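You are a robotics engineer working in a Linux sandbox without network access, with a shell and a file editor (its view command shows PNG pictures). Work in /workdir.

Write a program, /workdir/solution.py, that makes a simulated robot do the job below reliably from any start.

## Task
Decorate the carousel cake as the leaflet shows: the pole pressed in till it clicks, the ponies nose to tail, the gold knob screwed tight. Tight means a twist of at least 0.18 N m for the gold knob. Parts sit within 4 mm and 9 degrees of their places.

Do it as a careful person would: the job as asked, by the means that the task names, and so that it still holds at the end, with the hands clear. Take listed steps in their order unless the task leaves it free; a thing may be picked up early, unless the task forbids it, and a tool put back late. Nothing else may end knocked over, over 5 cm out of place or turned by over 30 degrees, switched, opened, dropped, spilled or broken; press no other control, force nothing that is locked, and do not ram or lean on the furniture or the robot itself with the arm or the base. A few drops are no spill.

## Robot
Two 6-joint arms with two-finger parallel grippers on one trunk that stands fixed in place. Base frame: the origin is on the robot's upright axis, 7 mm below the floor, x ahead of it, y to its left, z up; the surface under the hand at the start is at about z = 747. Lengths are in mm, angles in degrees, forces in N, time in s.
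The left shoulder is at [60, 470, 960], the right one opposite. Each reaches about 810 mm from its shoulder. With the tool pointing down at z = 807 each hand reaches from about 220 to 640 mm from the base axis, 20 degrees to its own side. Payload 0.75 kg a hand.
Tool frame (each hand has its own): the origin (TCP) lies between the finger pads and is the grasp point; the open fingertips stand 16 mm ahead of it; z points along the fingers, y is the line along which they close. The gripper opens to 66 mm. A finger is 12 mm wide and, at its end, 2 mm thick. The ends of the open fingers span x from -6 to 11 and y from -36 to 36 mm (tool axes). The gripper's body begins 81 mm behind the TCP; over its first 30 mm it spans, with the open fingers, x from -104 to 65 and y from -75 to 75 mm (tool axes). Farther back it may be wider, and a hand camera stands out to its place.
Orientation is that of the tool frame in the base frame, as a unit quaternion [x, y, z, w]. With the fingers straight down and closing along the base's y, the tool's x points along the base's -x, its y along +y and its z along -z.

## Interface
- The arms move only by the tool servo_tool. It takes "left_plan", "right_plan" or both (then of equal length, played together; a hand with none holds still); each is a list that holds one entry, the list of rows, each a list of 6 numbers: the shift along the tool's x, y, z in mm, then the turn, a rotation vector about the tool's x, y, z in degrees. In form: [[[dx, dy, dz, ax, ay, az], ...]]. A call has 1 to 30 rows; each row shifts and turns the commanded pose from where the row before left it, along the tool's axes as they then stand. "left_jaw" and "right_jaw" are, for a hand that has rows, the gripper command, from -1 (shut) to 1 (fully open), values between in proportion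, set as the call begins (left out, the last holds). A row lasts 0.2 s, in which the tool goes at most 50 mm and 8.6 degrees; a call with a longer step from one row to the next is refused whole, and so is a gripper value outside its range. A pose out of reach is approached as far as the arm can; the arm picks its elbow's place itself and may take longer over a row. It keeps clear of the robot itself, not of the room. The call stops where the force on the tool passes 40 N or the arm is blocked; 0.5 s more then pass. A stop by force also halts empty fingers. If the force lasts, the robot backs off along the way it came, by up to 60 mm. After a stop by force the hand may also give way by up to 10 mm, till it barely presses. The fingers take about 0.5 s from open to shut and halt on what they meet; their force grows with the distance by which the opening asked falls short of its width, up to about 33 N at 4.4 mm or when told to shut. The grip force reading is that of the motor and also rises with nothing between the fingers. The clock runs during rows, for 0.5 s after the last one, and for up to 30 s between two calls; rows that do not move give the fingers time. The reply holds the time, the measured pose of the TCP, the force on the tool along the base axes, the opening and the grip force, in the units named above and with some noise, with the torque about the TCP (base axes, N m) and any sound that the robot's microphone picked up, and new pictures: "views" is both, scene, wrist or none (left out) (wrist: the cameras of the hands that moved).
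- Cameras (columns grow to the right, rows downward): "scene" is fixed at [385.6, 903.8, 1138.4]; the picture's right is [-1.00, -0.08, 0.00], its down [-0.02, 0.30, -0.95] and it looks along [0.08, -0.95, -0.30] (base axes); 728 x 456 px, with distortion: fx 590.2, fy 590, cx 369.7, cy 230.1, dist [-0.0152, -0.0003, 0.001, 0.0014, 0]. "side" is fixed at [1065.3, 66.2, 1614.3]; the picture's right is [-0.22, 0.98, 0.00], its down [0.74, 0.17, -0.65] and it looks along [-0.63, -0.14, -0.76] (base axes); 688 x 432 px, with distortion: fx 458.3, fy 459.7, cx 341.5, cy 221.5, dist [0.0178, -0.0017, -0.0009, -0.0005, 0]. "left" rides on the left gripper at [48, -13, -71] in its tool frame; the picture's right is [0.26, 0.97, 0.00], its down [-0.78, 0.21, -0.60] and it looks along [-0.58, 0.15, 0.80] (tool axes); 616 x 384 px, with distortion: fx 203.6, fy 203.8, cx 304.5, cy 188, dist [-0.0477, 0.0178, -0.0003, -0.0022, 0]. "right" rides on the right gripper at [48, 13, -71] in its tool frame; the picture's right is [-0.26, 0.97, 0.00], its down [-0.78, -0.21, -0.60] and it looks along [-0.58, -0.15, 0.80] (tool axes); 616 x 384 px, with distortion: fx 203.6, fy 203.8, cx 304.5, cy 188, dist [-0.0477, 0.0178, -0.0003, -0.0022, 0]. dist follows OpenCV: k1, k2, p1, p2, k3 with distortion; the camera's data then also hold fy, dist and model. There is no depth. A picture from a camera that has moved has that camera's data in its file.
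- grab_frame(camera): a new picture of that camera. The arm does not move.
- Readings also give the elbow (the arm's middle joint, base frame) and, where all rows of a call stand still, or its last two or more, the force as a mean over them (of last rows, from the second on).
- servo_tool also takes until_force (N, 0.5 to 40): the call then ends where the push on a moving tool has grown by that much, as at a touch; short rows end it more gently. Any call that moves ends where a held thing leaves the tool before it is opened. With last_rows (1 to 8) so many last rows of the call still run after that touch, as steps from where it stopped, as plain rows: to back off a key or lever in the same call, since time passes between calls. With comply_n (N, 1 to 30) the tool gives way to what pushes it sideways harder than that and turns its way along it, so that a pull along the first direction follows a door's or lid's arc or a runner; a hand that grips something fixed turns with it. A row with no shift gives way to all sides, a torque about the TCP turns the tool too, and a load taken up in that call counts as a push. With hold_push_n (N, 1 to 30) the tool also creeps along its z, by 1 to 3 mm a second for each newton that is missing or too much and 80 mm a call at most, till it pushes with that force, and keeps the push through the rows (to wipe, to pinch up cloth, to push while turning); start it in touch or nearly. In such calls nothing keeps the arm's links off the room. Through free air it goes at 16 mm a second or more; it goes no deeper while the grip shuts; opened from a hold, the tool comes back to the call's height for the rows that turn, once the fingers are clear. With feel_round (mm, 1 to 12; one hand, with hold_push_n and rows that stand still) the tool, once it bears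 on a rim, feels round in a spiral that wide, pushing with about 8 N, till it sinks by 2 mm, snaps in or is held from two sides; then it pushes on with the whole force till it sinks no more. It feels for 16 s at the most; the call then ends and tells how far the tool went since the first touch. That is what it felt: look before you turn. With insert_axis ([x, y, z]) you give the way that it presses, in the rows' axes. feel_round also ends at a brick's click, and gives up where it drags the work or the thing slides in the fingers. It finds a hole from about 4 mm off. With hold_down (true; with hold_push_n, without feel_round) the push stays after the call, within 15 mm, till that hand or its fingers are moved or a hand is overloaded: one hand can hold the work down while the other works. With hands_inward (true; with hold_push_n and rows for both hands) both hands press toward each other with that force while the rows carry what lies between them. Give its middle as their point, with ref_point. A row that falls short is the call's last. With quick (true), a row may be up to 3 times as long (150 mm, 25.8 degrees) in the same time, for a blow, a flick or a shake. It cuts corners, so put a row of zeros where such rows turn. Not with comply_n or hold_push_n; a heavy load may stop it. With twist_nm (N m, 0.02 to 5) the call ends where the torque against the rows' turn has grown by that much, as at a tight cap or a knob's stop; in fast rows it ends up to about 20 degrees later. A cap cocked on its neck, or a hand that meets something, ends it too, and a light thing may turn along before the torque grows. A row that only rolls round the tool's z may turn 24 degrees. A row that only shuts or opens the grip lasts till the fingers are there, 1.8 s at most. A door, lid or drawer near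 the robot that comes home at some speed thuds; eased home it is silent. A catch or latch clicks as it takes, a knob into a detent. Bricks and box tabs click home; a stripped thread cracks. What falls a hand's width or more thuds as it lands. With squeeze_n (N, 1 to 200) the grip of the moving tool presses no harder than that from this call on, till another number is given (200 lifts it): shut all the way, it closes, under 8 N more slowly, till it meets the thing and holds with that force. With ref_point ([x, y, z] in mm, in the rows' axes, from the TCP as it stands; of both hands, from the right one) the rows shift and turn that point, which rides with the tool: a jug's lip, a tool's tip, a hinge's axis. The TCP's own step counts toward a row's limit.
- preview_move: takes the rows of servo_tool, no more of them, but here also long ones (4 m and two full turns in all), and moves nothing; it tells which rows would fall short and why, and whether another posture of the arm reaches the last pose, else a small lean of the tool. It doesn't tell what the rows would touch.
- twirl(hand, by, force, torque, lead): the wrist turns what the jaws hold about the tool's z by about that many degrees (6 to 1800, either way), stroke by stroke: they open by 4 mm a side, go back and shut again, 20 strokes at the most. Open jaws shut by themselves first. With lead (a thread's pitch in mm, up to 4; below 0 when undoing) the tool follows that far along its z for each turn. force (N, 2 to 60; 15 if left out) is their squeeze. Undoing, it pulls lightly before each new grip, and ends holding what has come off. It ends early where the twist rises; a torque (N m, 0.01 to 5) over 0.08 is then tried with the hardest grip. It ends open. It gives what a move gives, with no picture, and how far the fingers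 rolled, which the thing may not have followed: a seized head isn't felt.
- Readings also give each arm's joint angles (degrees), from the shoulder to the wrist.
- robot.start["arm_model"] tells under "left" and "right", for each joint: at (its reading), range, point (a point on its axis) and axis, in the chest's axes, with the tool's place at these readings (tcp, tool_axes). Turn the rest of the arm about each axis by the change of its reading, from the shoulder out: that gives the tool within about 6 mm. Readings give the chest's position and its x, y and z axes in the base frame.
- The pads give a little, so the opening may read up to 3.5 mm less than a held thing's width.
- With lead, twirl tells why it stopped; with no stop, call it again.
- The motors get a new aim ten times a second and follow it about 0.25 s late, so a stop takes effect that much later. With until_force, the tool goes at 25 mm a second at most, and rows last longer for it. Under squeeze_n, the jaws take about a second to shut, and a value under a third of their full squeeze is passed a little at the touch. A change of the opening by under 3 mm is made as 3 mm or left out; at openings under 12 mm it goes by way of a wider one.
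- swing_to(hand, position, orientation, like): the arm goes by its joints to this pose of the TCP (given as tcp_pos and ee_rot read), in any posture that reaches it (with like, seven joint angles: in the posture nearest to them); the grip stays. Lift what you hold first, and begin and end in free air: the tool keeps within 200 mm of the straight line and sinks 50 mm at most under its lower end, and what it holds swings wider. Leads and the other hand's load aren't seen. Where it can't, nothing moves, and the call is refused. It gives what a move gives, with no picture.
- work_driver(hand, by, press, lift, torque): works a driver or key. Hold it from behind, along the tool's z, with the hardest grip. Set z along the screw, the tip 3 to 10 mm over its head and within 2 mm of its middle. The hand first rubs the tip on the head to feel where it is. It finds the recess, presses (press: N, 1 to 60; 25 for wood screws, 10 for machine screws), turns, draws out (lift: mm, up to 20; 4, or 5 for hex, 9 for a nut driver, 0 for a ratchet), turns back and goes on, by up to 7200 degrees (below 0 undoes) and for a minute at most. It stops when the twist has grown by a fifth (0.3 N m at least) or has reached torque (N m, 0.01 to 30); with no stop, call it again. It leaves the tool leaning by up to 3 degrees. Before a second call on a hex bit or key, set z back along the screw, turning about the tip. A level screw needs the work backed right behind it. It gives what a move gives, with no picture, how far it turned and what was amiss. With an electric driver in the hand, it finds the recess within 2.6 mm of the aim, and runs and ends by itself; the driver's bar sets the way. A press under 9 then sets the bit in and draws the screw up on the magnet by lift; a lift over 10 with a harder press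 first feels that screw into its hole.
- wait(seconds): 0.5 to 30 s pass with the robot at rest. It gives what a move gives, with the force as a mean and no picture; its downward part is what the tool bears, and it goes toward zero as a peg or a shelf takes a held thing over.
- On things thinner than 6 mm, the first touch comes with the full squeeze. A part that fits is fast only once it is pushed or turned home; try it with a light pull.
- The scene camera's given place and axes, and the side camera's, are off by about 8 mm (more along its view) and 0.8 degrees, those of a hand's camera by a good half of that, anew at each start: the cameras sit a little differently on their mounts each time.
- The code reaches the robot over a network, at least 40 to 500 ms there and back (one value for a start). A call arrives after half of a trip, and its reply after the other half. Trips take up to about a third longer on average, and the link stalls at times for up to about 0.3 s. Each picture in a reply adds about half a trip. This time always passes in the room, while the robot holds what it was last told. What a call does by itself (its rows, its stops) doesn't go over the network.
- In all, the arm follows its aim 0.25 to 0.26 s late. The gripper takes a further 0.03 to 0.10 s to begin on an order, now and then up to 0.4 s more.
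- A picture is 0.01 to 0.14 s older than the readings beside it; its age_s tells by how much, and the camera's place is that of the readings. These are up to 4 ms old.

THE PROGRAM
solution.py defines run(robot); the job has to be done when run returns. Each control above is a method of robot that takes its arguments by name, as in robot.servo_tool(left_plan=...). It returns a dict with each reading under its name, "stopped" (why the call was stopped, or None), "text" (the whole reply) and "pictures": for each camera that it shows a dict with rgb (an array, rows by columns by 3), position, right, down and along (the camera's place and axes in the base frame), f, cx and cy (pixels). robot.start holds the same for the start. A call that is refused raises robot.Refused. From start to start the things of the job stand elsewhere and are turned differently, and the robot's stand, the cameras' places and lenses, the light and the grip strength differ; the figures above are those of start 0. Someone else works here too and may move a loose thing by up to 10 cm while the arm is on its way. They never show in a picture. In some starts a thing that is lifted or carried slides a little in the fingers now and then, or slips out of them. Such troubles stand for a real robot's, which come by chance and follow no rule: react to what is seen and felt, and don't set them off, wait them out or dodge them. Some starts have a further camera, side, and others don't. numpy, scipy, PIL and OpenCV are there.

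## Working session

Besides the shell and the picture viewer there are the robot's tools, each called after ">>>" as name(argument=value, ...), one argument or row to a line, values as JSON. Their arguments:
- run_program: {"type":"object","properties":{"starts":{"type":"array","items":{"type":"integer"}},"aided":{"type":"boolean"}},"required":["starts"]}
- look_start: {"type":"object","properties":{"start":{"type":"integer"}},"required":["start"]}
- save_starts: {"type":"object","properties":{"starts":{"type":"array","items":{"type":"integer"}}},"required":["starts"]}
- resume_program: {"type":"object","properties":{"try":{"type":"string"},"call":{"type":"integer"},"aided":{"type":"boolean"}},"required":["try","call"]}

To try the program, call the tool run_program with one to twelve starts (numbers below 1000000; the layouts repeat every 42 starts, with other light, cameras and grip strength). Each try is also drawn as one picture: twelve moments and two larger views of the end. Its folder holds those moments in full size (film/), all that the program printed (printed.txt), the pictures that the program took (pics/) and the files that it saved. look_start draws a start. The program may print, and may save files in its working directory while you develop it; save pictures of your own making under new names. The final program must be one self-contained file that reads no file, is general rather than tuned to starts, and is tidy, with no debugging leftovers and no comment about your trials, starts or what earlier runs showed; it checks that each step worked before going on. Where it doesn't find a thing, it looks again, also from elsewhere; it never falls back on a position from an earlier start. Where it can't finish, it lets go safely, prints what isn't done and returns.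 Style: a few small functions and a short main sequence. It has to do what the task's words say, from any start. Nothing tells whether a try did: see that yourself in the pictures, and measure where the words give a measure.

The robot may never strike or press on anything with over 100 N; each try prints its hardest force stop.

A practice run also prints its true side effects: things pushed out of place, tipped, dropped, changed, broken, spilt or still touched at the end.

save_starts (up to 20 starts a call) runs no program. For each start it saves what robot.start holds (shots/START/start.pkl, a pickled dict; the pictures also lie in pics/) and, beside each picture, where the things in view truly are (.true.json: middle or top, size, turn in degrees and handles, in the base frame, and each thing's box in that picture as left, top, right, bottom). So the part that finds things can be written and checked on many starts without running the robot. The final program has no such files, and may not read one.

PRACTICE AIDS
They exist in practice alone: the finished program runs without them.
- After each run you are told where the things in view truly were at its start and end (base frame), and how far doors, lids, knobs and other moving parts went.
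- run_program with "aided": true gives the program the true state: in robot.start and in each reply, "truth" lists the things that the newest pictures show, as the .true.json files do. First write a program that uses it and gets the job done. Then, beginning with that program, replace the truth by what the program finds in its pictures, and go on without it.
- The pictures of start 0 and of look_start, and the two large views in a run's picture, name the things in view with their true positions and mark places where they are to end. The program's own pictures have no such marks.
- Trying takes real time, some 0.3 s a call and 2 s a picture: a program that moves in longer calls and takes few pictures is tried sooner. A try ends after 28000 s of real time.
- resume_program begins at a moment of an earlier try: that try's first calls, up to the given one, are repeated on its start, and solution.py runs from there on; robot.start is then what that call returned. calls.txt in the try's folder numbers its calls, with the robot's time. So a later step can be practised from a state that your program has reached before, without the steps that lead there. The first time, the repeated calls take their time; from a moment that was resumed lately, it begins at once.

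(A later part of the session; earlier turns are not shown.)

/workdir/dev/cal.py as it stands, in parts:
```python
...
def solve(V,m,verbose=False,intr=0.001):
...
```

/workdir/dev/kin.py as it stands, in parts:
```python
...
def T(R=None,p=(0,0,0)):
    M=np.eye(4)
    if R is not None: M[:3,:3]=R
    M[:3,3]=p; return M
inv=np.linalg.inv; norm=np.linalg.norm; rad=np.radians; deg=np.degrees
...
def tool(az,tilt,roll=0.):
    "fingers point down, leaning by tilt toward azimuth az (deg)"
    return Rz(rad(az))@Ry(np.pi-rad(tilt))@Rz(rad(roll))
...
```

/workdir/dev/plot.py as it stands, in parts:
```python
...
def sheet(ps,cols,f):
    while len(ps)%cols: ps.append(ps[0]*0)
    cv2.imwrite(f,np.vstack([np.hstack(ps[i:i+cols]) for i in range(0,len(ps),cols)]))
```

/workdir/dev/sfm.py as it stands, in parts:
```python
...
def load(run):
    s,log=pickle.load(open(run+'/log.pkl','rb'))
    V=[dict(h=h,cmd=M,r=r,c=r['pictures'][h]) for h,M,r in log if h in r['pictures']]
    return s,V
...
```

View /workdir/tmp/a.png

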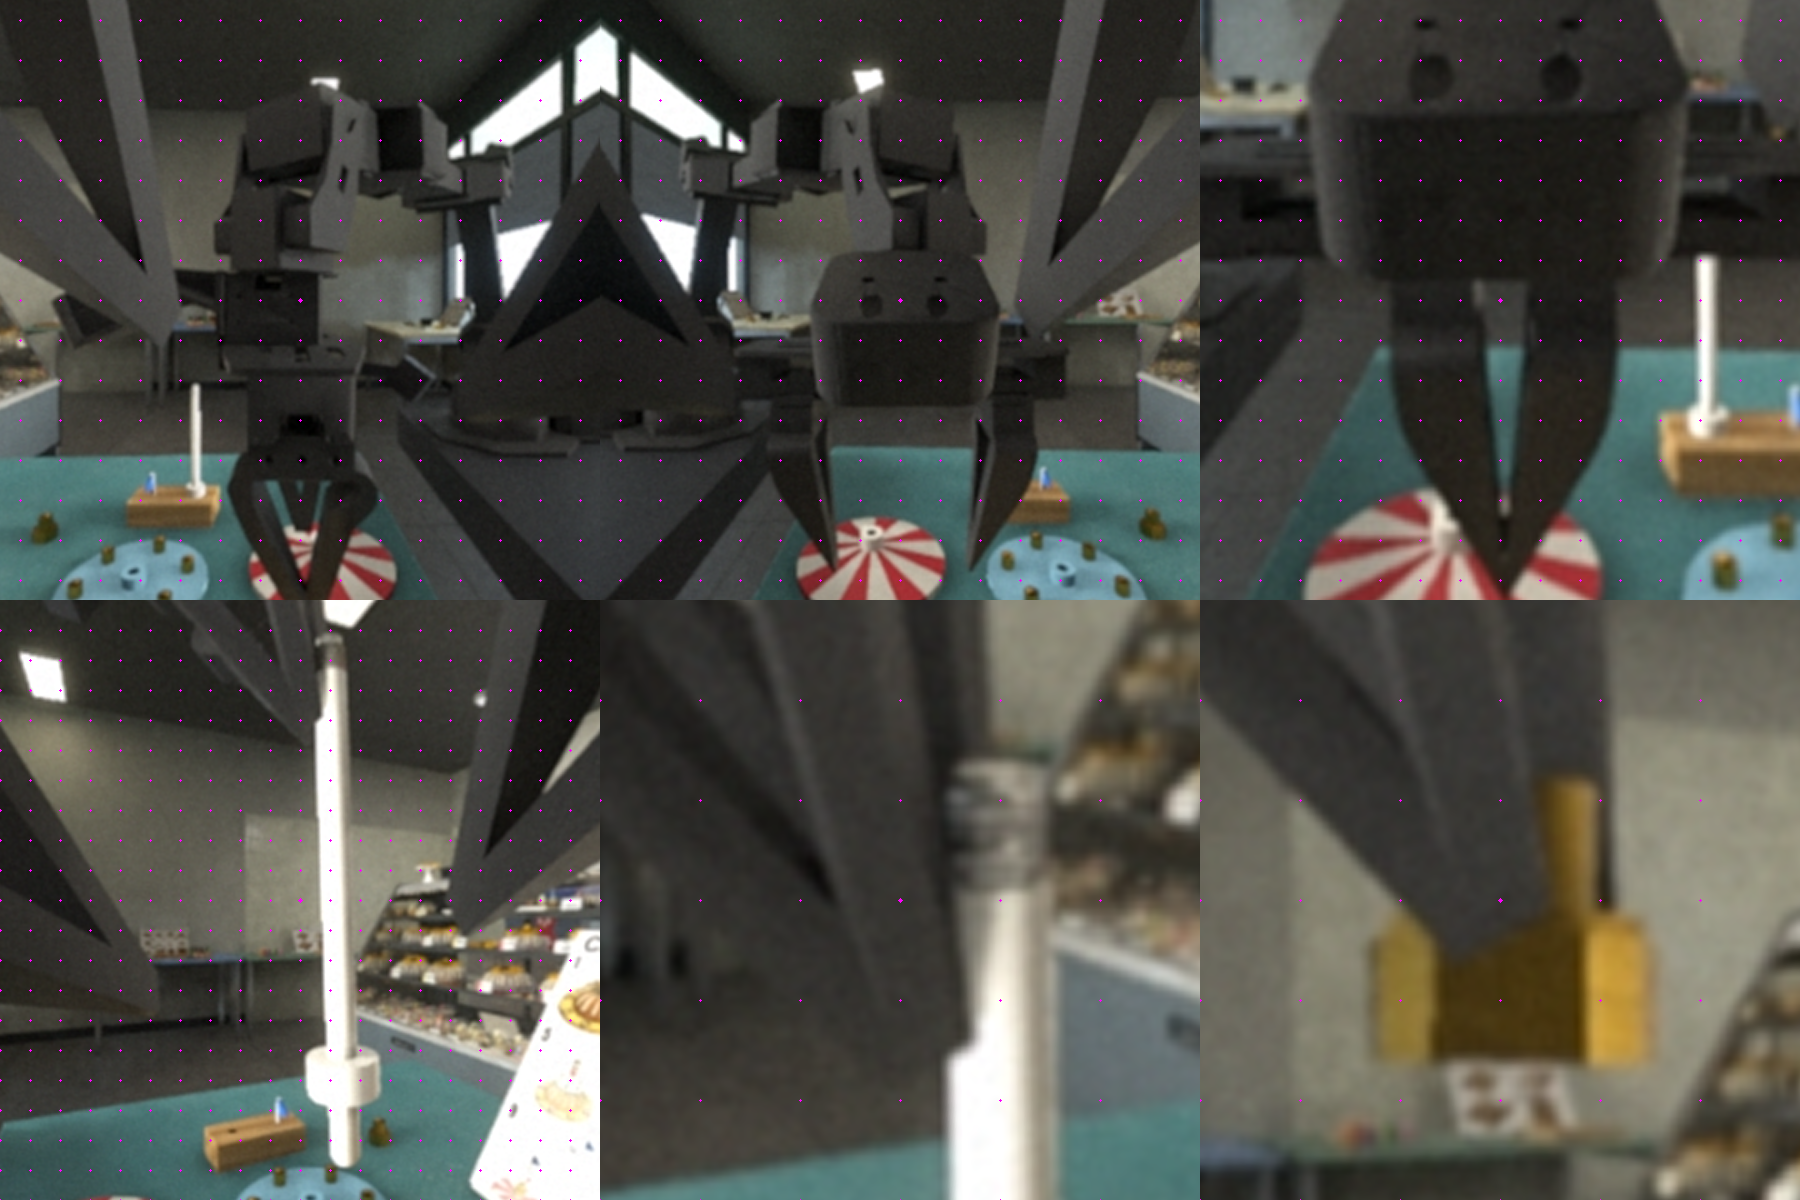

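View /workdir/tmp/b.png

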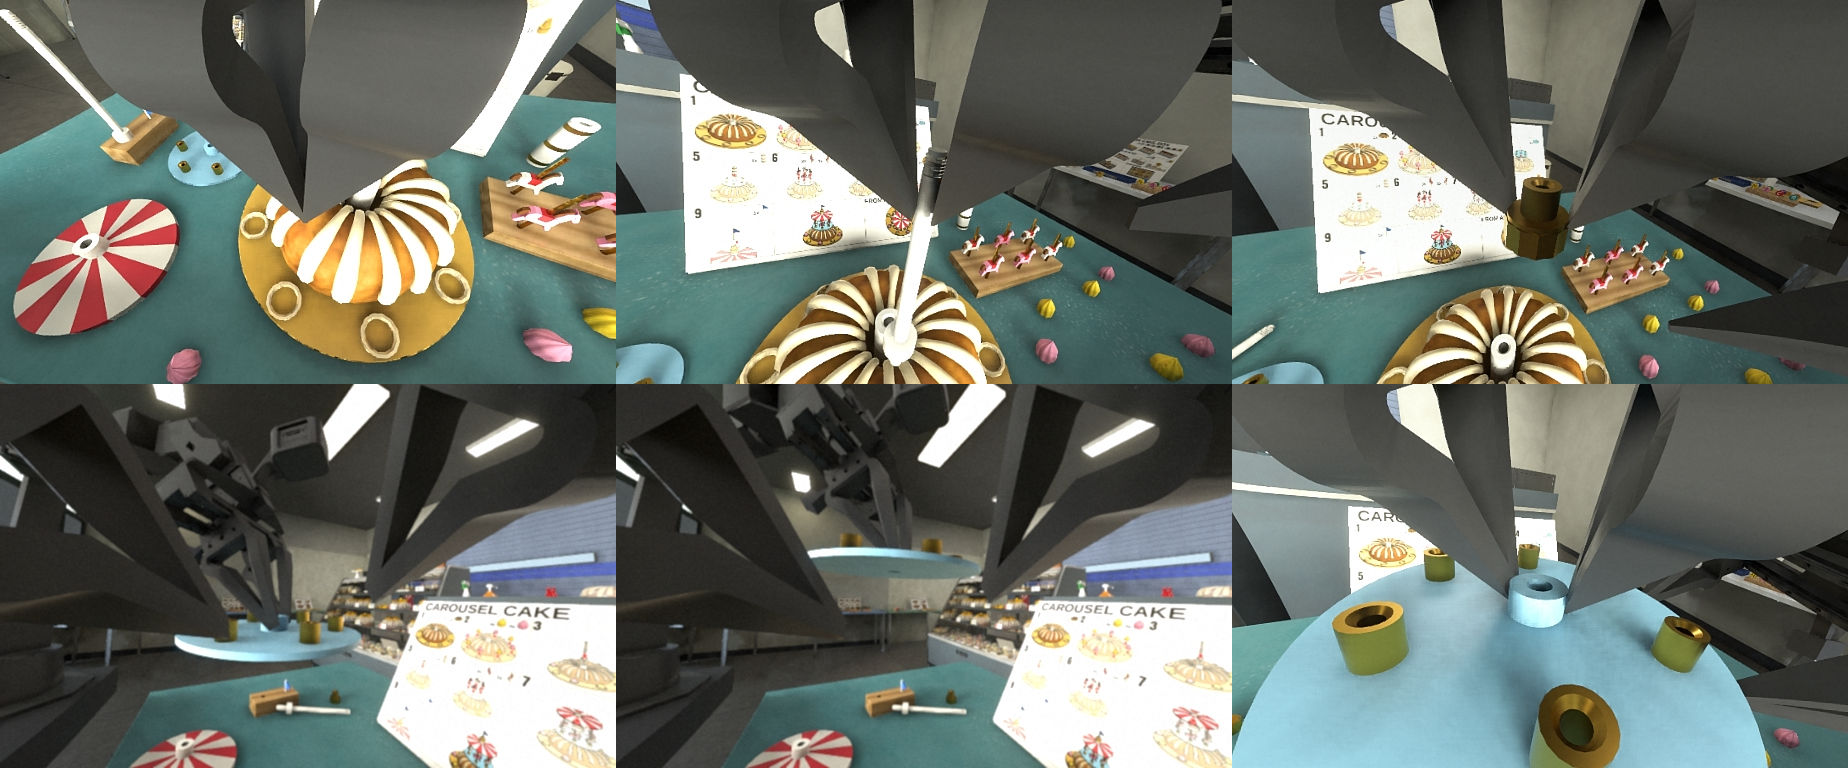

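```bash
cd /workdir; mkdir -p src; cat > src/a_geometry.py <<'EOF'
"""Decorates the carousel cake as its leaflet shows.

The arms calibrate themselves from their hand cameras, find each part by fitting its shape to the pictures,
and set it in place while the other hand watches. Lengths are in mm, angles in degrees, poses are 4x4 matrices.
"""
from functools import lru_cache

import cv2
import numpy as np
from numpy.linalg import inv, norm
from scipy import ndimage
from scipy.spatial.transform import Rotation

# ---------------------------------------------------------------- poses and kinematics

UP = np.array([0.0, 0.0, 1.0])
UPPER_ARM, ELBOW_OFFSET, FOREARM, HAND = 300.0, 59.5, 300.0, 199.8
JOINT_LOW = np.array([-120, -60, 22, -150, 12, -166])
JOINT_HIGH = np.array([120, 66, 168, 150, 120, 166])


def sin(angle):
    return np.sin(np.radians(angle))


def cos(angle):
    return np.cos(np.radians(angle))


def atan2(y, x):
    return np.degrees(np.arctan2(y, x))


def wrap(angle, period=360):
    return (angle + period / 2) % period - period / 2


def unit(vectors):
    return vectors / (norm(vectors, axis=-1, keepdims=True) + 1e-12)


def shift(x=0.0, y=0.0, z=0.0):
    pose = np.eye(4)
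    pose[:3, 3] = x, y, z
    return pose


def turn(axis, angle):
    i, j = {"x": (1, 2), "y": (2, 0), "z": (0, 1)}[axis]
    pose = np.tile(np.eye(4), np.shape(angle) + (1, 1))
    pose[..., i, i] = pose[..., j, j] = cos(angle)
    pose[..., j, i], pose[..., i, j] = sin(angle), -sin(angle)
    return pose


def from_row(row):
    """The pose for a shift and a rotation vector."""
    pose = shift(*row[:3])
    pose[:3, :3] = cv2.Rodrigues(np.radians(row[3:6]))[0]
    return pose


def to_row(pose):
    return np.r_[pose[:3, 3], Rotation.from_matrix(pose[:3, :3]).as_rotvec(degrees=True)]


def apply(pose, points):
    return np.asarray(points, float) @ pose[:3, :3].T + pose[:3, 3]


def upright(point, yaw=0.0):
    return shift(*point) @ turn("z", yaw)


def yaw_of(pose):
    return atan2(pose[1, 0], pose[0, 0])


def tilt_of(pose):
    return atan2(norm(pose[:2, 2]), pose[2, 2])


def between(start, end, share):
    row = to_row(inv(start) @ end)
    return start @ from_row(row * share)


def pointing(azimuth, lean, roll=0.0):
    """The tool pointing down, its fingers leaning toward the azimuth."""
    return turn("z", azimuth) @ turn("y", 180 - np.asarray(lean)) @ turn("z", roll)


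def link_poses(shoulder, joints):
    """The poses of the forearm (at the elbow) and of the tool."""
    q = np.moveaxis(np.asarray(joints, float), -1, 0)
    elbow = (shift(*shoulder) @ turn("z", q[0]) @ turn("y", q[1]) @ shift(ELBOW_OFFSET, 0, UPPER_ARM)
             @ turn("y", q[2]) @ turn("z", q[3]))
    return elbow, elbow @ shift(z=FOREARM) @ turn("y", q[4]) @ turn("z", q[5]) @ shift(z=HAND)


def solve_joints(shoulder, tools):
    """The joint angles for one or many tool poses; NaN where they are out of reach."""
    wrist = tools[..., :3, 3] - HAND * tools[..., :3, 2] - shoulder
    upper, offset = np.hypot(UPPER_ARM, ELBOW_OFFSET), atan2(ELBOW_OFFSET, UPPER_ARM)
    stretch = ((wrist ** 2).sum(-1) - upper ** 2 - FOREARM ** 2) / (2 * upper * FOREARM)
    bend = np.degrees(np.arccos(np.where(abs(stretch) <= 1, stretch, np.nan)))
    waist = atan2(wrist[..., 1], wrist[..., 0])
    lift = (atan2(norm(wrist[..., :2], axis=-1), wrist[..., 2]) - offset
            - atan2(FOREARM * sin(bend), upper + FOREARM * stretch))
    rest = np.swapaxes(turn("z", waist) @ turn("y", lift + bend + offset), -1, -2) @ tools
    return np.stack([waist, lift, bend + offset, atan2(rest[..., 1, 2], rest[..., 0, 2]),
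                     atan2(norm(rest[..., :2, 2], axis=-1), rest[..., 2, 2]),
                     atan2(rest[..., 2, 1], -rest[..., 2, 0])], -1)


def joint_margin(joints):
    return np.nan_to_num(np.minimum(joints - JOINT_LOW, JOINT_HIGH - joints).min(-1), nan=-99)
EOF
cat > src/b_shapes.py <<'EOF'


# ---------------------------------------------------------------- shapes

# Mean and spread of each colour: log brightness, log red/green, log green/blue.
PALETTE = {
    "unknown": (4.6, 0.0, 0.0, 9, 9, 9),
    "table": (4.65, -0.42, 0.0, 0.40, 0.10, 0.07),
    "hand": (4.0, 0.0, 0.0, 0.45, 0.08, 0.10),
    "hole": (4.0, 0.1, 0.1, 0.60, 0.30, 0.30),
    "white": (5.4, 0.0, 0.03, 0.30, 0.06, 0.07),
    "gold": (4.3, 0.2, 0.75, 0.45, 0.20, 0.25),
    "board": (4.7, 0.28, 0.82, 0.35, 0.08, 0.15),
    "ring": (5.1, 0.14, 0.38, 0.30, 0.08, 0.18),
    "wood": (4.9, 0.23, 0.42, 0.35, 0.08, 0.13),
    "yellow": (4.9, 0.12, 1.05, 0.35, 0.07, 0.25),
    "pink": (5.15, 0.33, -0.18, 0.35, 0.14, 0.08),
    "red": (4.65, 1.05, -0.12, 0.40, 0.25, 0.12),
    "sky": (5.15, -0.27, -0.13, 0.25, 0.08, 0.05),
    "blue": (4.7, -0.55, -0.50, 0.45, 0.18, 0.15),
}
COLOUR = {name: index for index, name in enumerate(PALETTE)}
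COLOUR_MEAN, COLOUR_SPREAD = np.hsplit(np.array(list(PALETTE.values()), np.float32), 2)


def circle(radius, z, sides=24, at=(0, 0), phase=0.0):
    angles = np.arange(sides) * 360 / sides + phase
    return np.c_[at[0] + radius * cos(angles), at[1] + radius * sin(angles), np.full(sides, z)]


def drum(colour, radius, low, high, top_radius=None, **how):
    return colour, circle(radius, low, **how), circle(top_radius or radius, high, **how)


def rectangle(x0, x1, y0, y1, z):
    return np.array([[x0, y0, z], [x1, y0, z], [x1, y1, z], [x0, y1, z]], float)


def box(colour, x0, x1, y0, y1, low, high):
    return colour, rectangle(x0, x1, y0, y1, low), rectangle(x0, x1, y0, y1, high)


def plate(colour, thickness, *outline):
    """An upright plate with this outline in x and z."""
    return (colour, *(np.array([[x, side * thickness / 2, z] for x, z in outline]) for side in (-1, 1)))


class Shape:
    """Convex coloured solids, each spanned between two loops of points, with samples along their edges."""

    def __init__(self, solids, spacing=1.5):
        planes, edges, self.first_plane = [], [], []
        for _, low, high in solids:
            count, middle = len(low), (low.mean(0) + high.mean(0)) / 2
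            corners = [(low[i], low[i - 1], high[i]) for i in range(count)] + [low[:3], high[:3]]
            normals = unit(np.array([np.cross(b - a, c - a) for a, b, c in corners]))
            anchors = np.array([corner[0] for corner in corners])
            normals *= np.sign((normals * (anchors - middle)).sum(1))[:, None]
            self.first_plane.append(len(planes))
            planes += list(np.c_[normals, (normals * anchors).sum(1)])
            for i in range(count):
                for a, b, other in ((low[i], low[i - 1], count), (high[i], high[i - 1], count + 1),
                                    (low[i], high[i], (i + 1) % count)):
                    steps = int(norm(b - a) / spacing) + 1
                    edges += [(a + (b - a) * (k + 0.5) / steps, unit(b - a), normals[i], normals[other])
                              for k in range(steps)]
        self.planes = np.array(planes, np.float32)
        self.points, self.tangents, *self.faces = np.array(edges).transpose(1, 0, 2)
        self.colours = np.array([COLOUR[solid[0]] for solid in solids])
        self.middle = (self.points.min(0) + self.points.max(0)) / 2
        self.radius = norm(self.points - self.middle, axis=1).max() + spacing

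    def cast(self, origin, rays):
        """For each ray the distance to the first solid that it meets, and that solid's colour."""
        distance, colour = np.full(len(rays), np.inf), np.zeros(len(rays), int)
        near = norm(np.cross(self.middle - origin, rays), axis=1) < self.radius
        if near.any():
            slope = rays[near].astype(np.float32) @ self.planes[:, :3].T + np.float32(1e-12)
            reach = (self.planes[:, 3] - self.planes[:, :3] @ origin.astype(np.float32)) / slope
            enter = np.maximum.reduceat(np.where(slope < 0, reach, 0), self.first_plane, axis=1)
            leave = np.minimum.reduceat(np.where(slope > 0, reach, np.inf), self.first_plane, axis=1)
            enter[enter > leave] = np.inf
            distance[near], colour[near] = enter.min(1), self.colours[enter.argmin(1)]
        return distance, colour
EOF
cat > src/c_vision.py <<'EOF'


# ---------------------------------------------------------------- seeing

class View:
    """One picture of a hand camera; pose is the camera's, blockers are the robot's shapes with their poses."""

    def __init__(self, picture, pose, blockers, cast=(0.0, 0.0, 0.0)):
        self.rgb, self.pose, self.blockers = picture["rgb"], pose, blockers
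        self.focus = np.array([picture["f"], picture.get("fy", picture["f"])])
        self.centre = np.array([picture["cx"], picture["cy"]])
        self.lens = np.array(picture.get("dist", np.zeros(5)), float)
        self.cast = np.array(cast, np.float32)

    def project(self, points):
        return self.project_local((points - self.pose[:3, 3]) @ self.pose[:3, :3])

    def project_local(self, points):
        depth = np.maximum(points[..., 2], 0.3 * norm(points, axis=-1))
        x, y = points[..., 0] / depth, points[..., 1] / depth
        k1, k2, p1, p2, k3 = self.lens
        square = x * x + y * y
        gain = 1 + square * (k1 + square * (k2 + square * k3))
        return np.stack([x * gain + 2 * p1 * x * y + p2 * (square + 2 * x * x),
                         y * gain + 2 * p2 * x * y + p1 * (square + 2 * y * y)], -1) * self.focus + self.centre

    def shows(self, pixels, border=4):
        return ((pixels > border) & (pixels < np.array(self.rgb.shape[1::-1]) - 1 - border)).all(-1)

    def sample(self, pixels):
        """The picture's values at a two-dimensional array of pixels."""
        return cv2.remap(self.rgb, pixels.astype(np.float32), None, cv2.INTER_LINEAR,
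                         borderMode=cv2.BORDER_REPLICATE).astype(np.float32)

    def tones(self, pixels):
        """Like sample, in the palette's terms."""
        mix = np.array([[1 / 3, 1, 0], [1 / 3, -1, 1], [1 / 3, 0, -1]], np.float32)
        return np.log(self.sample(pixels) + 12) @ mix - self.cast


def colour_misfit(tones, colour):
    return (((tones - COLOUR_MEAN[colour]) / COLOUR_SPREAD[colour]) ** 2).sum(-1)


def likeness(tones, colour):
    return 1 / (1 + (colour_misfit(tones, colour) / 12) ** 2)


def trace(view, bodies, points, table):
    """Distance and colour of what the camera sees toward each point, among the bodies (shape, pose)."""
    origin = view.pose[:3, 3]
    rays = unit(points - origin)
    distance = (table - origin[2]) / np.minimum(rays[:, 2], -1e-6)
    behind = norm((origin + rays * distance[:, None] - points)[:, :2], axis=1)
    colour = np.where(behind < 120, COLOUR["table"], COLOUR["unknown"])
    distance += 20
    for shape, pose in bodies + view.blockers:
        reach, tint = shape.cast((origin - pose[:3, 3]) @ pose[:3, :3], rays @ pose[:3, :3])
        colour, distance = np.where(reach < distance, tint, colour), np.minimum(reach, distance)
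    return distance, colour


class Outline:
    """The colour edges that a shape at a pose should show in a view."""

    def __init__(self, view, shape, pose, others, table, most=260):
        self.view = view
        sight = shape.points - apply(inv(pose), view.pose[:3, 3])
        rim = (sight * shape.faces[0]).sum(1) * (sight * shape.faces[1]).sum(1) < 0
        pixels = view.project(apply(pose, shape.points))
        chosen = np.flatnonzero(rim & view.shows(pixels))
        chosen = chosen[np.sort(np.unique(pixels[chosen] // 2 @ [1, 1000], return_index=True)[1])]
        chosen = chosen[::len(chosen) // (3 * most) + 1]
        points, depth = apply(pose, shape.points[chosen]), norm(sight[chosen], axis=1)
        tangents = shape.tangents[chosen] @ pose[:3, :3].T
        aside = unit(np.cross(points - view.pose[:3, 3], tangents)) * depth[:, None] * 1.4 / view.focus[0]
        reach, colours = trace(view, others + [(shape, pose)], np.r_[points - aside, points + aside,
                                                                     points - aside / 8, points + aside / 8], table)
        reach, colours = reach.reshape(4, -1), colours.reshape(4, -1)
        by_hand = (colours == COLOUR["hand"]) & (reach < depth + 3)
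        colours = np.where(colours == COLOUR["hand"], COLOUR["unknown"], colours)
        good = ((colours[0] != colours[1]) & (colours[:2] == colours[2:]).all(0) & ~by_hand.any(0)
                & (reach[2:].max(0) > depth - 1))
        good = np.flatnonzero(good)[::good.sum() // most + 1]
        normals = unit(view.project(points + 0.1 * tangents) - pixels[chosen]) @ [[0, 1], [-1, 0]]
        normals *= np.sign((normals * (view.project(points + aside) - pixels[chosen])).sum(1))[:, None]
        self.points, self.normals, self.colours = shape.points[chosen][good], normals[good], colours[:2, good]

    def pixels(self, pose):
        return self.view.project(apply(pose, self.points))

    def strength(self, pixels, gap):
        """How much the picture looks like each edge at these pixels (tries by edges by 2), from 0 to 1."""
        first, second = self.colours
        before, after = (self.view.tones(pixels + side * gap * self.normals) for side in (-1, 1))
        swapped = (np.sqrt(colour_misfit(after, first)) + np.sqrt(colour_misfit(before, second))
                   - np.sqrt(colour_misfit(before, first)) - np.sqrt(colour_misfit(after, second)))
        contrast = np.tanh(norm(before - after, axis=-1) / 0.2)
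        return likeness(before, first) * likeness(after, second) * contrast * np.clip(swapped / 2.5, 0, 1)

    def measure(self, pose, span):
        """For each edge: how far along its normal it is seen, how clearly, and which side is the brighter."""
        steps = np.arange(-span - 2, span + 2.1, 0.5)
        pixels = self.pixels(pose) + steps[:, None, None] * self.normals
        score = self.strength(pixels, 1.5)
        values = ndimage.gaussian_filter1d(self.view.sample(pixels), 1.2, axis=0, order=1, mode="nearest")
        slope = norm(values, axis=-1)
        peak = (slope >= np.roll(slope, 1, 0)) & (slope > np.roll(slope, -1, 0)) & (abs(steps) <= span)[:, None]
        best = (score * peak * np.sqrt(slope) * np.exp(-0.5 * (steps[:, None] / span) ** 2)).argmax(0)
        each = np.arange(len(best))
        left, top, right = (slope[best + k, each] for k in (-1, 0, 1))
        offset = steps[best] + 0.25 * np.clip((right - left) / (2 * top - left - right + 1e-6), -1, 1)
        return offset, (score * peak)[best, each], np.tanh(values[best, each].sum(1) / 10)


def search_pose(outlines, posed, guess, spread, rng):
    """Random search, narrowing round by round, for the change of pose that lays the outlines on edges."""
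    for scale, gap in ((1.0, 3.0), (0.45, 2.0), (0.2, 1.5)):
        tries = guess + np.r_[np.zeros((1, 6)), rng.normal(size=(350, 6))] * spread * scale
        poses = np.array([posed(change) for change in tries])
        score = -0.004 * ((tries / spread) ** 2).sum(1) * sum(len(outline.points) for outline in outlines)
        for outline in outlines:
            points = outline.points @ poses[:, :3, :3].transpose(0, 2, 1) + poses[:, None, :3, 3]
            score += outline.strength(outline.view.project(points), gap).sum(1)
        guess = tries[score.argmax()]
    return guess


def refine_pose(outlines, posed, guess, spread, span):
    """One robust least-squares step; each view may also be shifted a little and its bright things swollen."""
    matrix, vector, hits = np.diag(spread ** -2.0), -guess / spread ** 2, []
    for outline in outlines:
        offset, clarity, brighter = outline.measure(posed(guess), span)
        base = outline.pixels(posed(guess))
        slopes = [((outline.pixels(posed(guess + 0.01 * axis)) - base) * outline.normals).sum(1) / 0.01
                  for axis in np.eye(6)]
        slopes = np.c_[np.transpose(slopes), outline.normals, brighter]
        weight = clarity / (1 + (2.5 * offset / span) ** 2) / 0.7 ** 2
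        full, pull = slopes.T @ (slopes * weight[:, None]), slopes.T @ (weight * offset)
        leak = full[:6, 6:] @ inv(full[6:, 6:] + np.eye(3) / 0.3 ** 2)
        matrix, vector = matrix + full[:6, :6] - leak @ full[6:, :6], vector + pull[:6] - leak @ pull[6:]
        hits += list((clarity > 0.15) & (abs(offset) < 1.3))
    return guess + np.linalg.solve(matrix, vector), inv(matrix), np.sum(hits) / (len(hits) + 4)


def fit_shape(shape, pose, spread, views, others, table, frame=None):
    """Fit a shape to the views near a pose. spread: how far it may lie off, along and about the frame's axes.

    Gives the pose, the share of its edges that were seen there, and the covariance in the frame's axes.
    """
    frame = upright(pose[:3, 3]) if frame is None else frame
    spread, local = np.maximum(spread, 1e-3), inv(frame) @ pose
    guess, covariance, seen, rng = np.zeros(6), np.diag(spread ** 2), 0.0, np.random.default_rng(0)

    def posed(change):
        return frame @ from_row(change) @ local

    for spans in ((), (4, 3, 3), (2.5, 2, 2, 2)):
        outlines = [Outline(view, shape, posed(guess), others, table, 260 if spans else 90) for view in views]
        outlines = [outline for outline in outlines if len(outline.points) > 5]
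        if not spans:
            guess = search_pose(outlines, posed, guess, spread, rng)
        for span in spans:
            guess, covariance, seen = refine_pose(outlines, posed, guess, spread, span)
    return posed(guess), seen, covariance
EOF
cat > src/b_shapes2.py <<'EOF'


@lru_cache(maxsize=None)
def hand_shape(opening):
    """The gripper, its cameras and the wrist in the tool's frame."""
    solids = [box("hand", -36, 32, -75, 75, -104, -81), box("hand", -45, 28, -38, 38, -235, -104),
              box("hand", -120, -70, -25, 25, -140, -88), box("hand", -70, -45, -22, 22, -140, -112)]
    for side in (-1, 1):
        def section(x0, x1, inner, outer, z):
            return rectangle(x0, x1, side * (opening / 2 + inner), side * (opening / 2 + outer), z)
        loops = [section(-3, 7.5, 0, 2.5, 16), section(-8.5, 13, 0, 8, 0), section(-28, 31, 4, 25, -45),
                 section(-24, 24, 5, 26, -81)]
        solids += [("hand", a, b) for a, b in zip(loops, loops[1:])]
    return Shape(solids, spacing=12)
EOF
cat > dev/lib.py <<'EOF'
import glob,pickle,sys,time
exec(compile(''.join(open(f).read() for f in sorted(glob.glob('/workdir/src/*.py'))),'/workdir/tmp/all.py','exec'))
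open('/workdir/tmp/all.py','w').write(''.join(open(f).read() for f in sorted(glob.glob('/workdir/src/*.py'))))
np.set_printoptions(precision=2,suppress=True,linewidth=170)
from dev.plot import sheet,panel
def overlay(view,bodies,table,size=400,others=[],centre=None,half=None,label=''):
    O=[(Outline(view,s,p,others+[b for b in bodies if b[1] is not p],table),p) for s,p in bodies];O=[(o,p) for o,p in O if len(o.points)]
    px=np.concatenate([o.pixels(p) for o,p in O]) if O else np.array([[100,0],[500,384.]])
    c=(px.min(0)+px.max(0))/2 if centre is None else view.project(np.array(centre,float));half=half or np.ptp(px,axis=0).max()/2+8;s=size/2/half
    im=cv2.warpAffine(view.rgb[...,::-1],np.array([[-s,0,size/2+s*c[0]],[0,-s,size/2+s*c[1]]]),(size,size),flags=cv2.INTER_CUBIC)
    for o,p in O:
        off,cl,_=o.measure(p,2)
        for a,ok in zip(o.pixels(p),(cl>.15)&(abs(off)<1.3)): cv2.circle(im,tuple(((size/2-s*(a-c))*4).round().astype(int)),4,(0,255,0) if ok else (255,0,255),-1,cv2.LINE_AA,2)
    cv2.putText(im,label,(3,14),0,.45,(0,0,0),3);cv2.putText(im,label,(3,14),0,.45,(0,255,255));return im
EOF
cat > dev/dims.py <<'EOF'
from dev.lib import *
import dev.cal as cal, dev.kin as kin
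V0,_,x=pickle.load(open('runs/006_start0/cal.pkl','rb'));V1=pickle.load(open('runs/009_start0/views.pkl','rb'))
def mk(v):
    y=x[:14] if v['h']=='left' else x[14:]
    B=[(hand_shape(round(v['r'][h+'_grip_width'])),M) for h,M in v['tools'].items()] if 'tools' in v else [(hand_shape(66),v['C']@inv(v['X']@cal.se3(y)))]
    return View(v['c'],v['C'],B)
A=[mk(v) for v in V0];B=[mk(v) for v in V1]
def fitdims(make,d,obs,table=748,its=(4,4,3,3,2,2,2),sd=3):
    "obs: list of [pose,spread,views]"
    names=list(d);d0=np.array([d[k] for k in names],float);dv=d0.copy();nd=len(dv)
    mkS=lambda v:make(**dict(zip(names,v)))
    def verts(v): return np.concatenate([np.r_[a,b] for _,a,b in mkS(v)])
    for o in obs: o[0]=fit_shape(Shape(mkS(dv)),o[0],o[1],o[2],[],table)[0]
    for span in its:
        sol=mkS(dv);S=Shape(sol);E=[];k=0
        for _,a,b in sol:
            n=len(a)
            for i in range(n): E+=[(k+i,k+(i-1)%n),(k+n+i,k+n+(i-1)%n),(k+i,k+n+i)]
            k+=2*n
        W=verts(dv);I=[]
        for a,b in E:
            st=int(norm(W[a]-W[b])/1.5)+1;I+=[(a,b,(j+.5)/st) for j in range(st)]
        I=np.array(I);dP=[]
        for e in np.eye(nd):
            D=(verts(dv+e*.01)-W)/.01;dP.append(D[I[:,0].astype(int)]*(1-I[:,2:])+D[I[:,1].astype(int)]*I[:,2:])
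        from scipy.spatial import cKDTree;tr=cKDTree(S.points)
        N=nd+6*len(obs)+1;H=np.diag(np.r_[np.full(nd,sd**-2.),np.concatenate([np.maximum(o[1],1e-3)**-2. for o in obs]),10]);g=np.r_[(d0-dv)/sd**2,np.zeros(N-nd)];hits=[]
        for k,(P,sp,vs) in enumerate(obs):
            for v in vs:
                o=Outline(v,S,P,[],table)
                if len(o.points)<6: continue
                off,cl,br=o.measure(P,span);idx=tr.query(o.points)[1];b=o.pixels(P);J=np.zeros((len(b),N));F=upright(P[:3,3])
                for j in range(nd): J[:,j]=((v.project(apply(P,o.points+.01*dP[j][idx]))-b)*o.normals).sum(1)/.01
                for j in range(6): J[:,nd+6*k+j]=((o.pixels(F@from_row(np.eye(6)[j]*.01)@inv(F)@P)-b)*o.normals).sum(1)/.01
                J[:,-1]=br;w=cl/(1+(2.5*off/span)**2);H+=J.T@(J*w[:,None]);g+=J.T@(w*off);hits+=list((cl>.15)&(abs(off)<1.3))
        s=np.linalg.solve(H,g);dv+=s[:nd]
        for k,o in enumerate(obs): F=upright(o[0][:3,3]);o[0]=F@from_row(s[nd+6*k:nd+6*k+6])@inv(F)@o[0]
    print(make.__name__,{k:round(float(v),1) for k,v in zip(names,dv)},'seen %.2f'%np.mean(hits),'bloom %.2f'%s[-1],[to_row(o[0]).round(1) for o in obs])
    return Shape(mkS(dv))
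def cake(R,t,Rr,ro,ri,rh,sr,sh,hr):
    s=[drum('board',R,0,t,sides=64),drum('unknown',96,t,45),drum('unknown',96,45,72,80),drum('unknown',80,72,82,55),drum('white',sr,80,sh),drum('hole',hr,sh,sh+.05)]
    for c in circle(Rr,0,8,phase=22.5): s+=[drum('ring',ro,t,t+rh,at=c,sides=16),drum('board',ri,t+rh,t+rh+.05,at=c,sides=16)]
    return s
def deck(R,t,Rs,sr,sh,hr): return [drum('sky',R,0,t,sides=48),drum('sky',12,t,16)]+[drum('gold',sr,t,sh,at=c,sides=16) for c in circle(Rs,0,6,phase=30)]
def canopy(R,t,hr,hz,ht):
    s=[drum('white',R,0,t,sides=32),drum('white',R,t,hz,hr,sides=32),drum('white',hr,hz,ht),drum('hole',5.5,ht,ht+.05)]
    for a in range(0,32,4):
      for k in (0,1):
        s.append(('red',*[apply(turn('z',(a+k+j)*11.25),[[hr+.05,0,hz+.05],[R+.05,0,t+.05],[R+.05,0,0],[hr+.05,0,0]]) for j in (0,1)]))
    return s
def barrel(r,h,b0,b1,b2,w): return [drum('white',r,0,h),drum('hole',5.5,h,h+.05)]+[drum('gold',r+.1,b-w,b+w) for b in (b0,b1,b2)]
def knob(r,h,r2,h2): return [drum('gold',r,0,h),drum('gold',r2,h,h2)]
def pole(r,c0,c1,cr,h): return [drum('white',r,0,h),drum('white',cr,c0,c1)]
def mer(r0,r1,r2,r3,h): 
    L=[circle(r,z,16) for r,z in ((r0,0),(r1,7),(r2,14),(r3,21),(.8,h))];return [('yellow',a,b) for a,b in zip(L,L[1:])]
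def wood(a,b,h): return [box('wood',-a,a,-b,b,0,h)]
def flag(r,h,z0,z1,z2,x): return [drum('white',r,0,h,sides=12),plate('blue',1.6,(2,z0),(x,z1),(2,z2))]
if __name__=='__main__':
  ps=[]
  def go(make,d,obs,show):
    S=fitdims(make,d,obs)
    for k,i in show: ps.append(overlay(obs[k][2][i],[(S,obs[k][0])],748))
  go(cake,dict(R=142,t=9,Rr=119,ro=18,ri=13.5,rh=3,sr=11,sh=90,hr=5),[[upright((468,8,748),-93),[2,2,2,.3,.3,2],A[:22:2]+A[31:53:2]]],[(0,1),(0,12)])
  go(deck,dict(R=74,t=4,Rs=53,sr=7.5,sh=17,hr=3),[[upright((545,255,748),-80),[2,2,2,.3,.3,2],A[22:28]+B[16:18]],[B[20].blockers[0][1]@inv(B[17].blockers[0][1])@upright((545,255,748),-80),[2,2,2,3,3,3],B[19:21]]],[(0,1)])
  go(canopy,dict(R=78,t=5,hr=11,hz=24,ht=36),[[upright((349,281,748),-89),[2,2,2,.3,.3,2],[A[0],A[24],A[31],B[4],B[0],B[2],B[18]]]],[(0,1),(0,3)])
  go(barrel,dict(r=15,h=72,b0=7,b1=36,b2=65,w=2),[[upright((669,-279,748)),[2,2,2,.3,.3,0],[A[0],A[1],A[31],A[32],A[53],A[55],A[56]]]],[(0,5)])
  go(knob,dict(r=13.7,h=14,r2=8,h2=28),[[upright((683,340,748)),[2,2,2,.3,.3,0],A[26:31]+B[11:13]],[B[15].blockers[0][1]@inv(B[12].blockers[0][1])@upright((683,340,748)),[2,2,2,3,3,0],B[14:16]]],[(0,4),(1,0)])
  go(pole,dict(r=5,c0=22,c1=35,cr=12,h=175),[[upright((505,383,755)),[3,3,3,1,1,0],A[22:28]+B[4:8]],[B[8].blockers[0][1]@inv(B[7].blockers[0][1])@upright((507,383,753)),[3,3,3,3,3,0],B[8:9]]],[(0,3),(1,0)])
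  go(mer,dict(r0=10,r1=12,r2=10.5,r3=6,h=29),[[upright((422,-245,748)),[2,2,1,0,0,0],[A[0],A[31],A[32],A[57],B[10],B[15]]]],[(0,3)])
  go(wood,dict(a=50,b=22,h=30),[[upright((538,380,748)),[5,3,1,0,0,3],A[22:28]+B[:5]]],[(0,3)])
  go(wood,dict(a=52,b=113,h=18),[[upright((523,-275,748),-8),[3,3,1,0,0,2],[A[0],A[1],A[31],A[32],A[53],A[56],A[57]]]],[(0,5)])
  go(flag,dict(r=2.5,h=54,z0=34,z1=44,z2=54,x=27),[[upright((569,379,752),-89),[3,3,.5,2,2,3],A[22:28]+B[:3]]],[(0,0),(0,1)])
  sheet(ps,5,'tmp/a.png')
EOF
time python3 -m dev.dims
```

```text
cake {'R': 141.4, 't': 13.7, 'Rr': 122.4, 'ro': 17.7, 'ri': 13.1, 'rh': 1.9, 'sr': 13.7, 'sh': 88.7, 'hr': 5.4} seen 0.66 bloom -0.05 [array([466.6,   8. , 747.7,   0.2,   0.1, -93.7])]
deck {'R': 74.2, 't': 4.2, 'Rs': 52.0, 'sr': 7.2, 'sh': 15.0, 'hr': 3.0} seen 0.42 bloom 0.09 [array([544.6, 255.6, 748.1,  -0. ,  -0.1, -78.8]), array([ 420.4,   64.2, 1041.3,   -0.3,    1.9,  -84.1])]
canopy {'R': 78.2, 't': 7.5, 'hr': 12.0, 'hz': 21.7, 'ht': 35.7} seen 0.96 bloom -0.14 [array([ 350. ,  281.8,  748.5,    0.5,   -0.1, -111.6])]
barrel {'r': 15.0, 'h': 73.9, 'b0': 6.8, 'b1': 36.2, 'b2': 65.9, 'w': 0.7} seen 0.92 bloom -0.06 [array([ 664.1, -280.9,  746.3,    0. ,   -1.5,    0. ])]
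knob {'r': 14.1, 'h': 13.4, 'r2': 8.1, 'h2': 27.1} seen 0.95 bloom -0.17 [array([686. , 341. , 747.7,  -0.2,   0.1,   0. ]), array([ 421. ,   18.9, 1017.7,    0.2,    0.3,  -30. ])]
pole {'r': 5.0, 'c0': 21.9, 'c1': 34.0, 'cr': 11.9, 'h': 169.3} seen 0.54 bloom -0.16 [array([510.4, 387.7, 757.4,  -0.1,   0.3,   0. ]), array([431.7,  15.1, 943.2,   0.1,  -2. , -35.1])]
mer {'r0': 11.7, 'r1': 12.0, 'r2': 11.1, 'r3': 6.2, 'h': 27.2} seen 0.94 bloom -0.09 [array([ 418.4, -244.4,  748.1,   -0. ,   -0. ,    0. ])]
wood {'a': 54.8, 'b': 25.8, 'h': 30.9} seen 0.86 bloom -0.09 [array([539.6, 388.3, 748.5,   0. ,  -0. ,   0.8])]
wood {'a': 48.2, 'b': 108.3, 'h': 19.1} seen 0.73 bloom 0.08 [array([ 519.1, -272.7,  746.6,    0. ,   -0. ,   -9.1])]
flag {'r': 2.2, 'h': 54.9, 'z0': 34.3, 'z1': 44.0, 'z2': 55.7, 'x': 26.9} seen 0.33 bloom 0.04 [array([565.9, 388.7, 753.7,  -0.4,   3.9, -84.7])]
real	0m10.630s
user	0m16.207s
sys	0m0.812s
```

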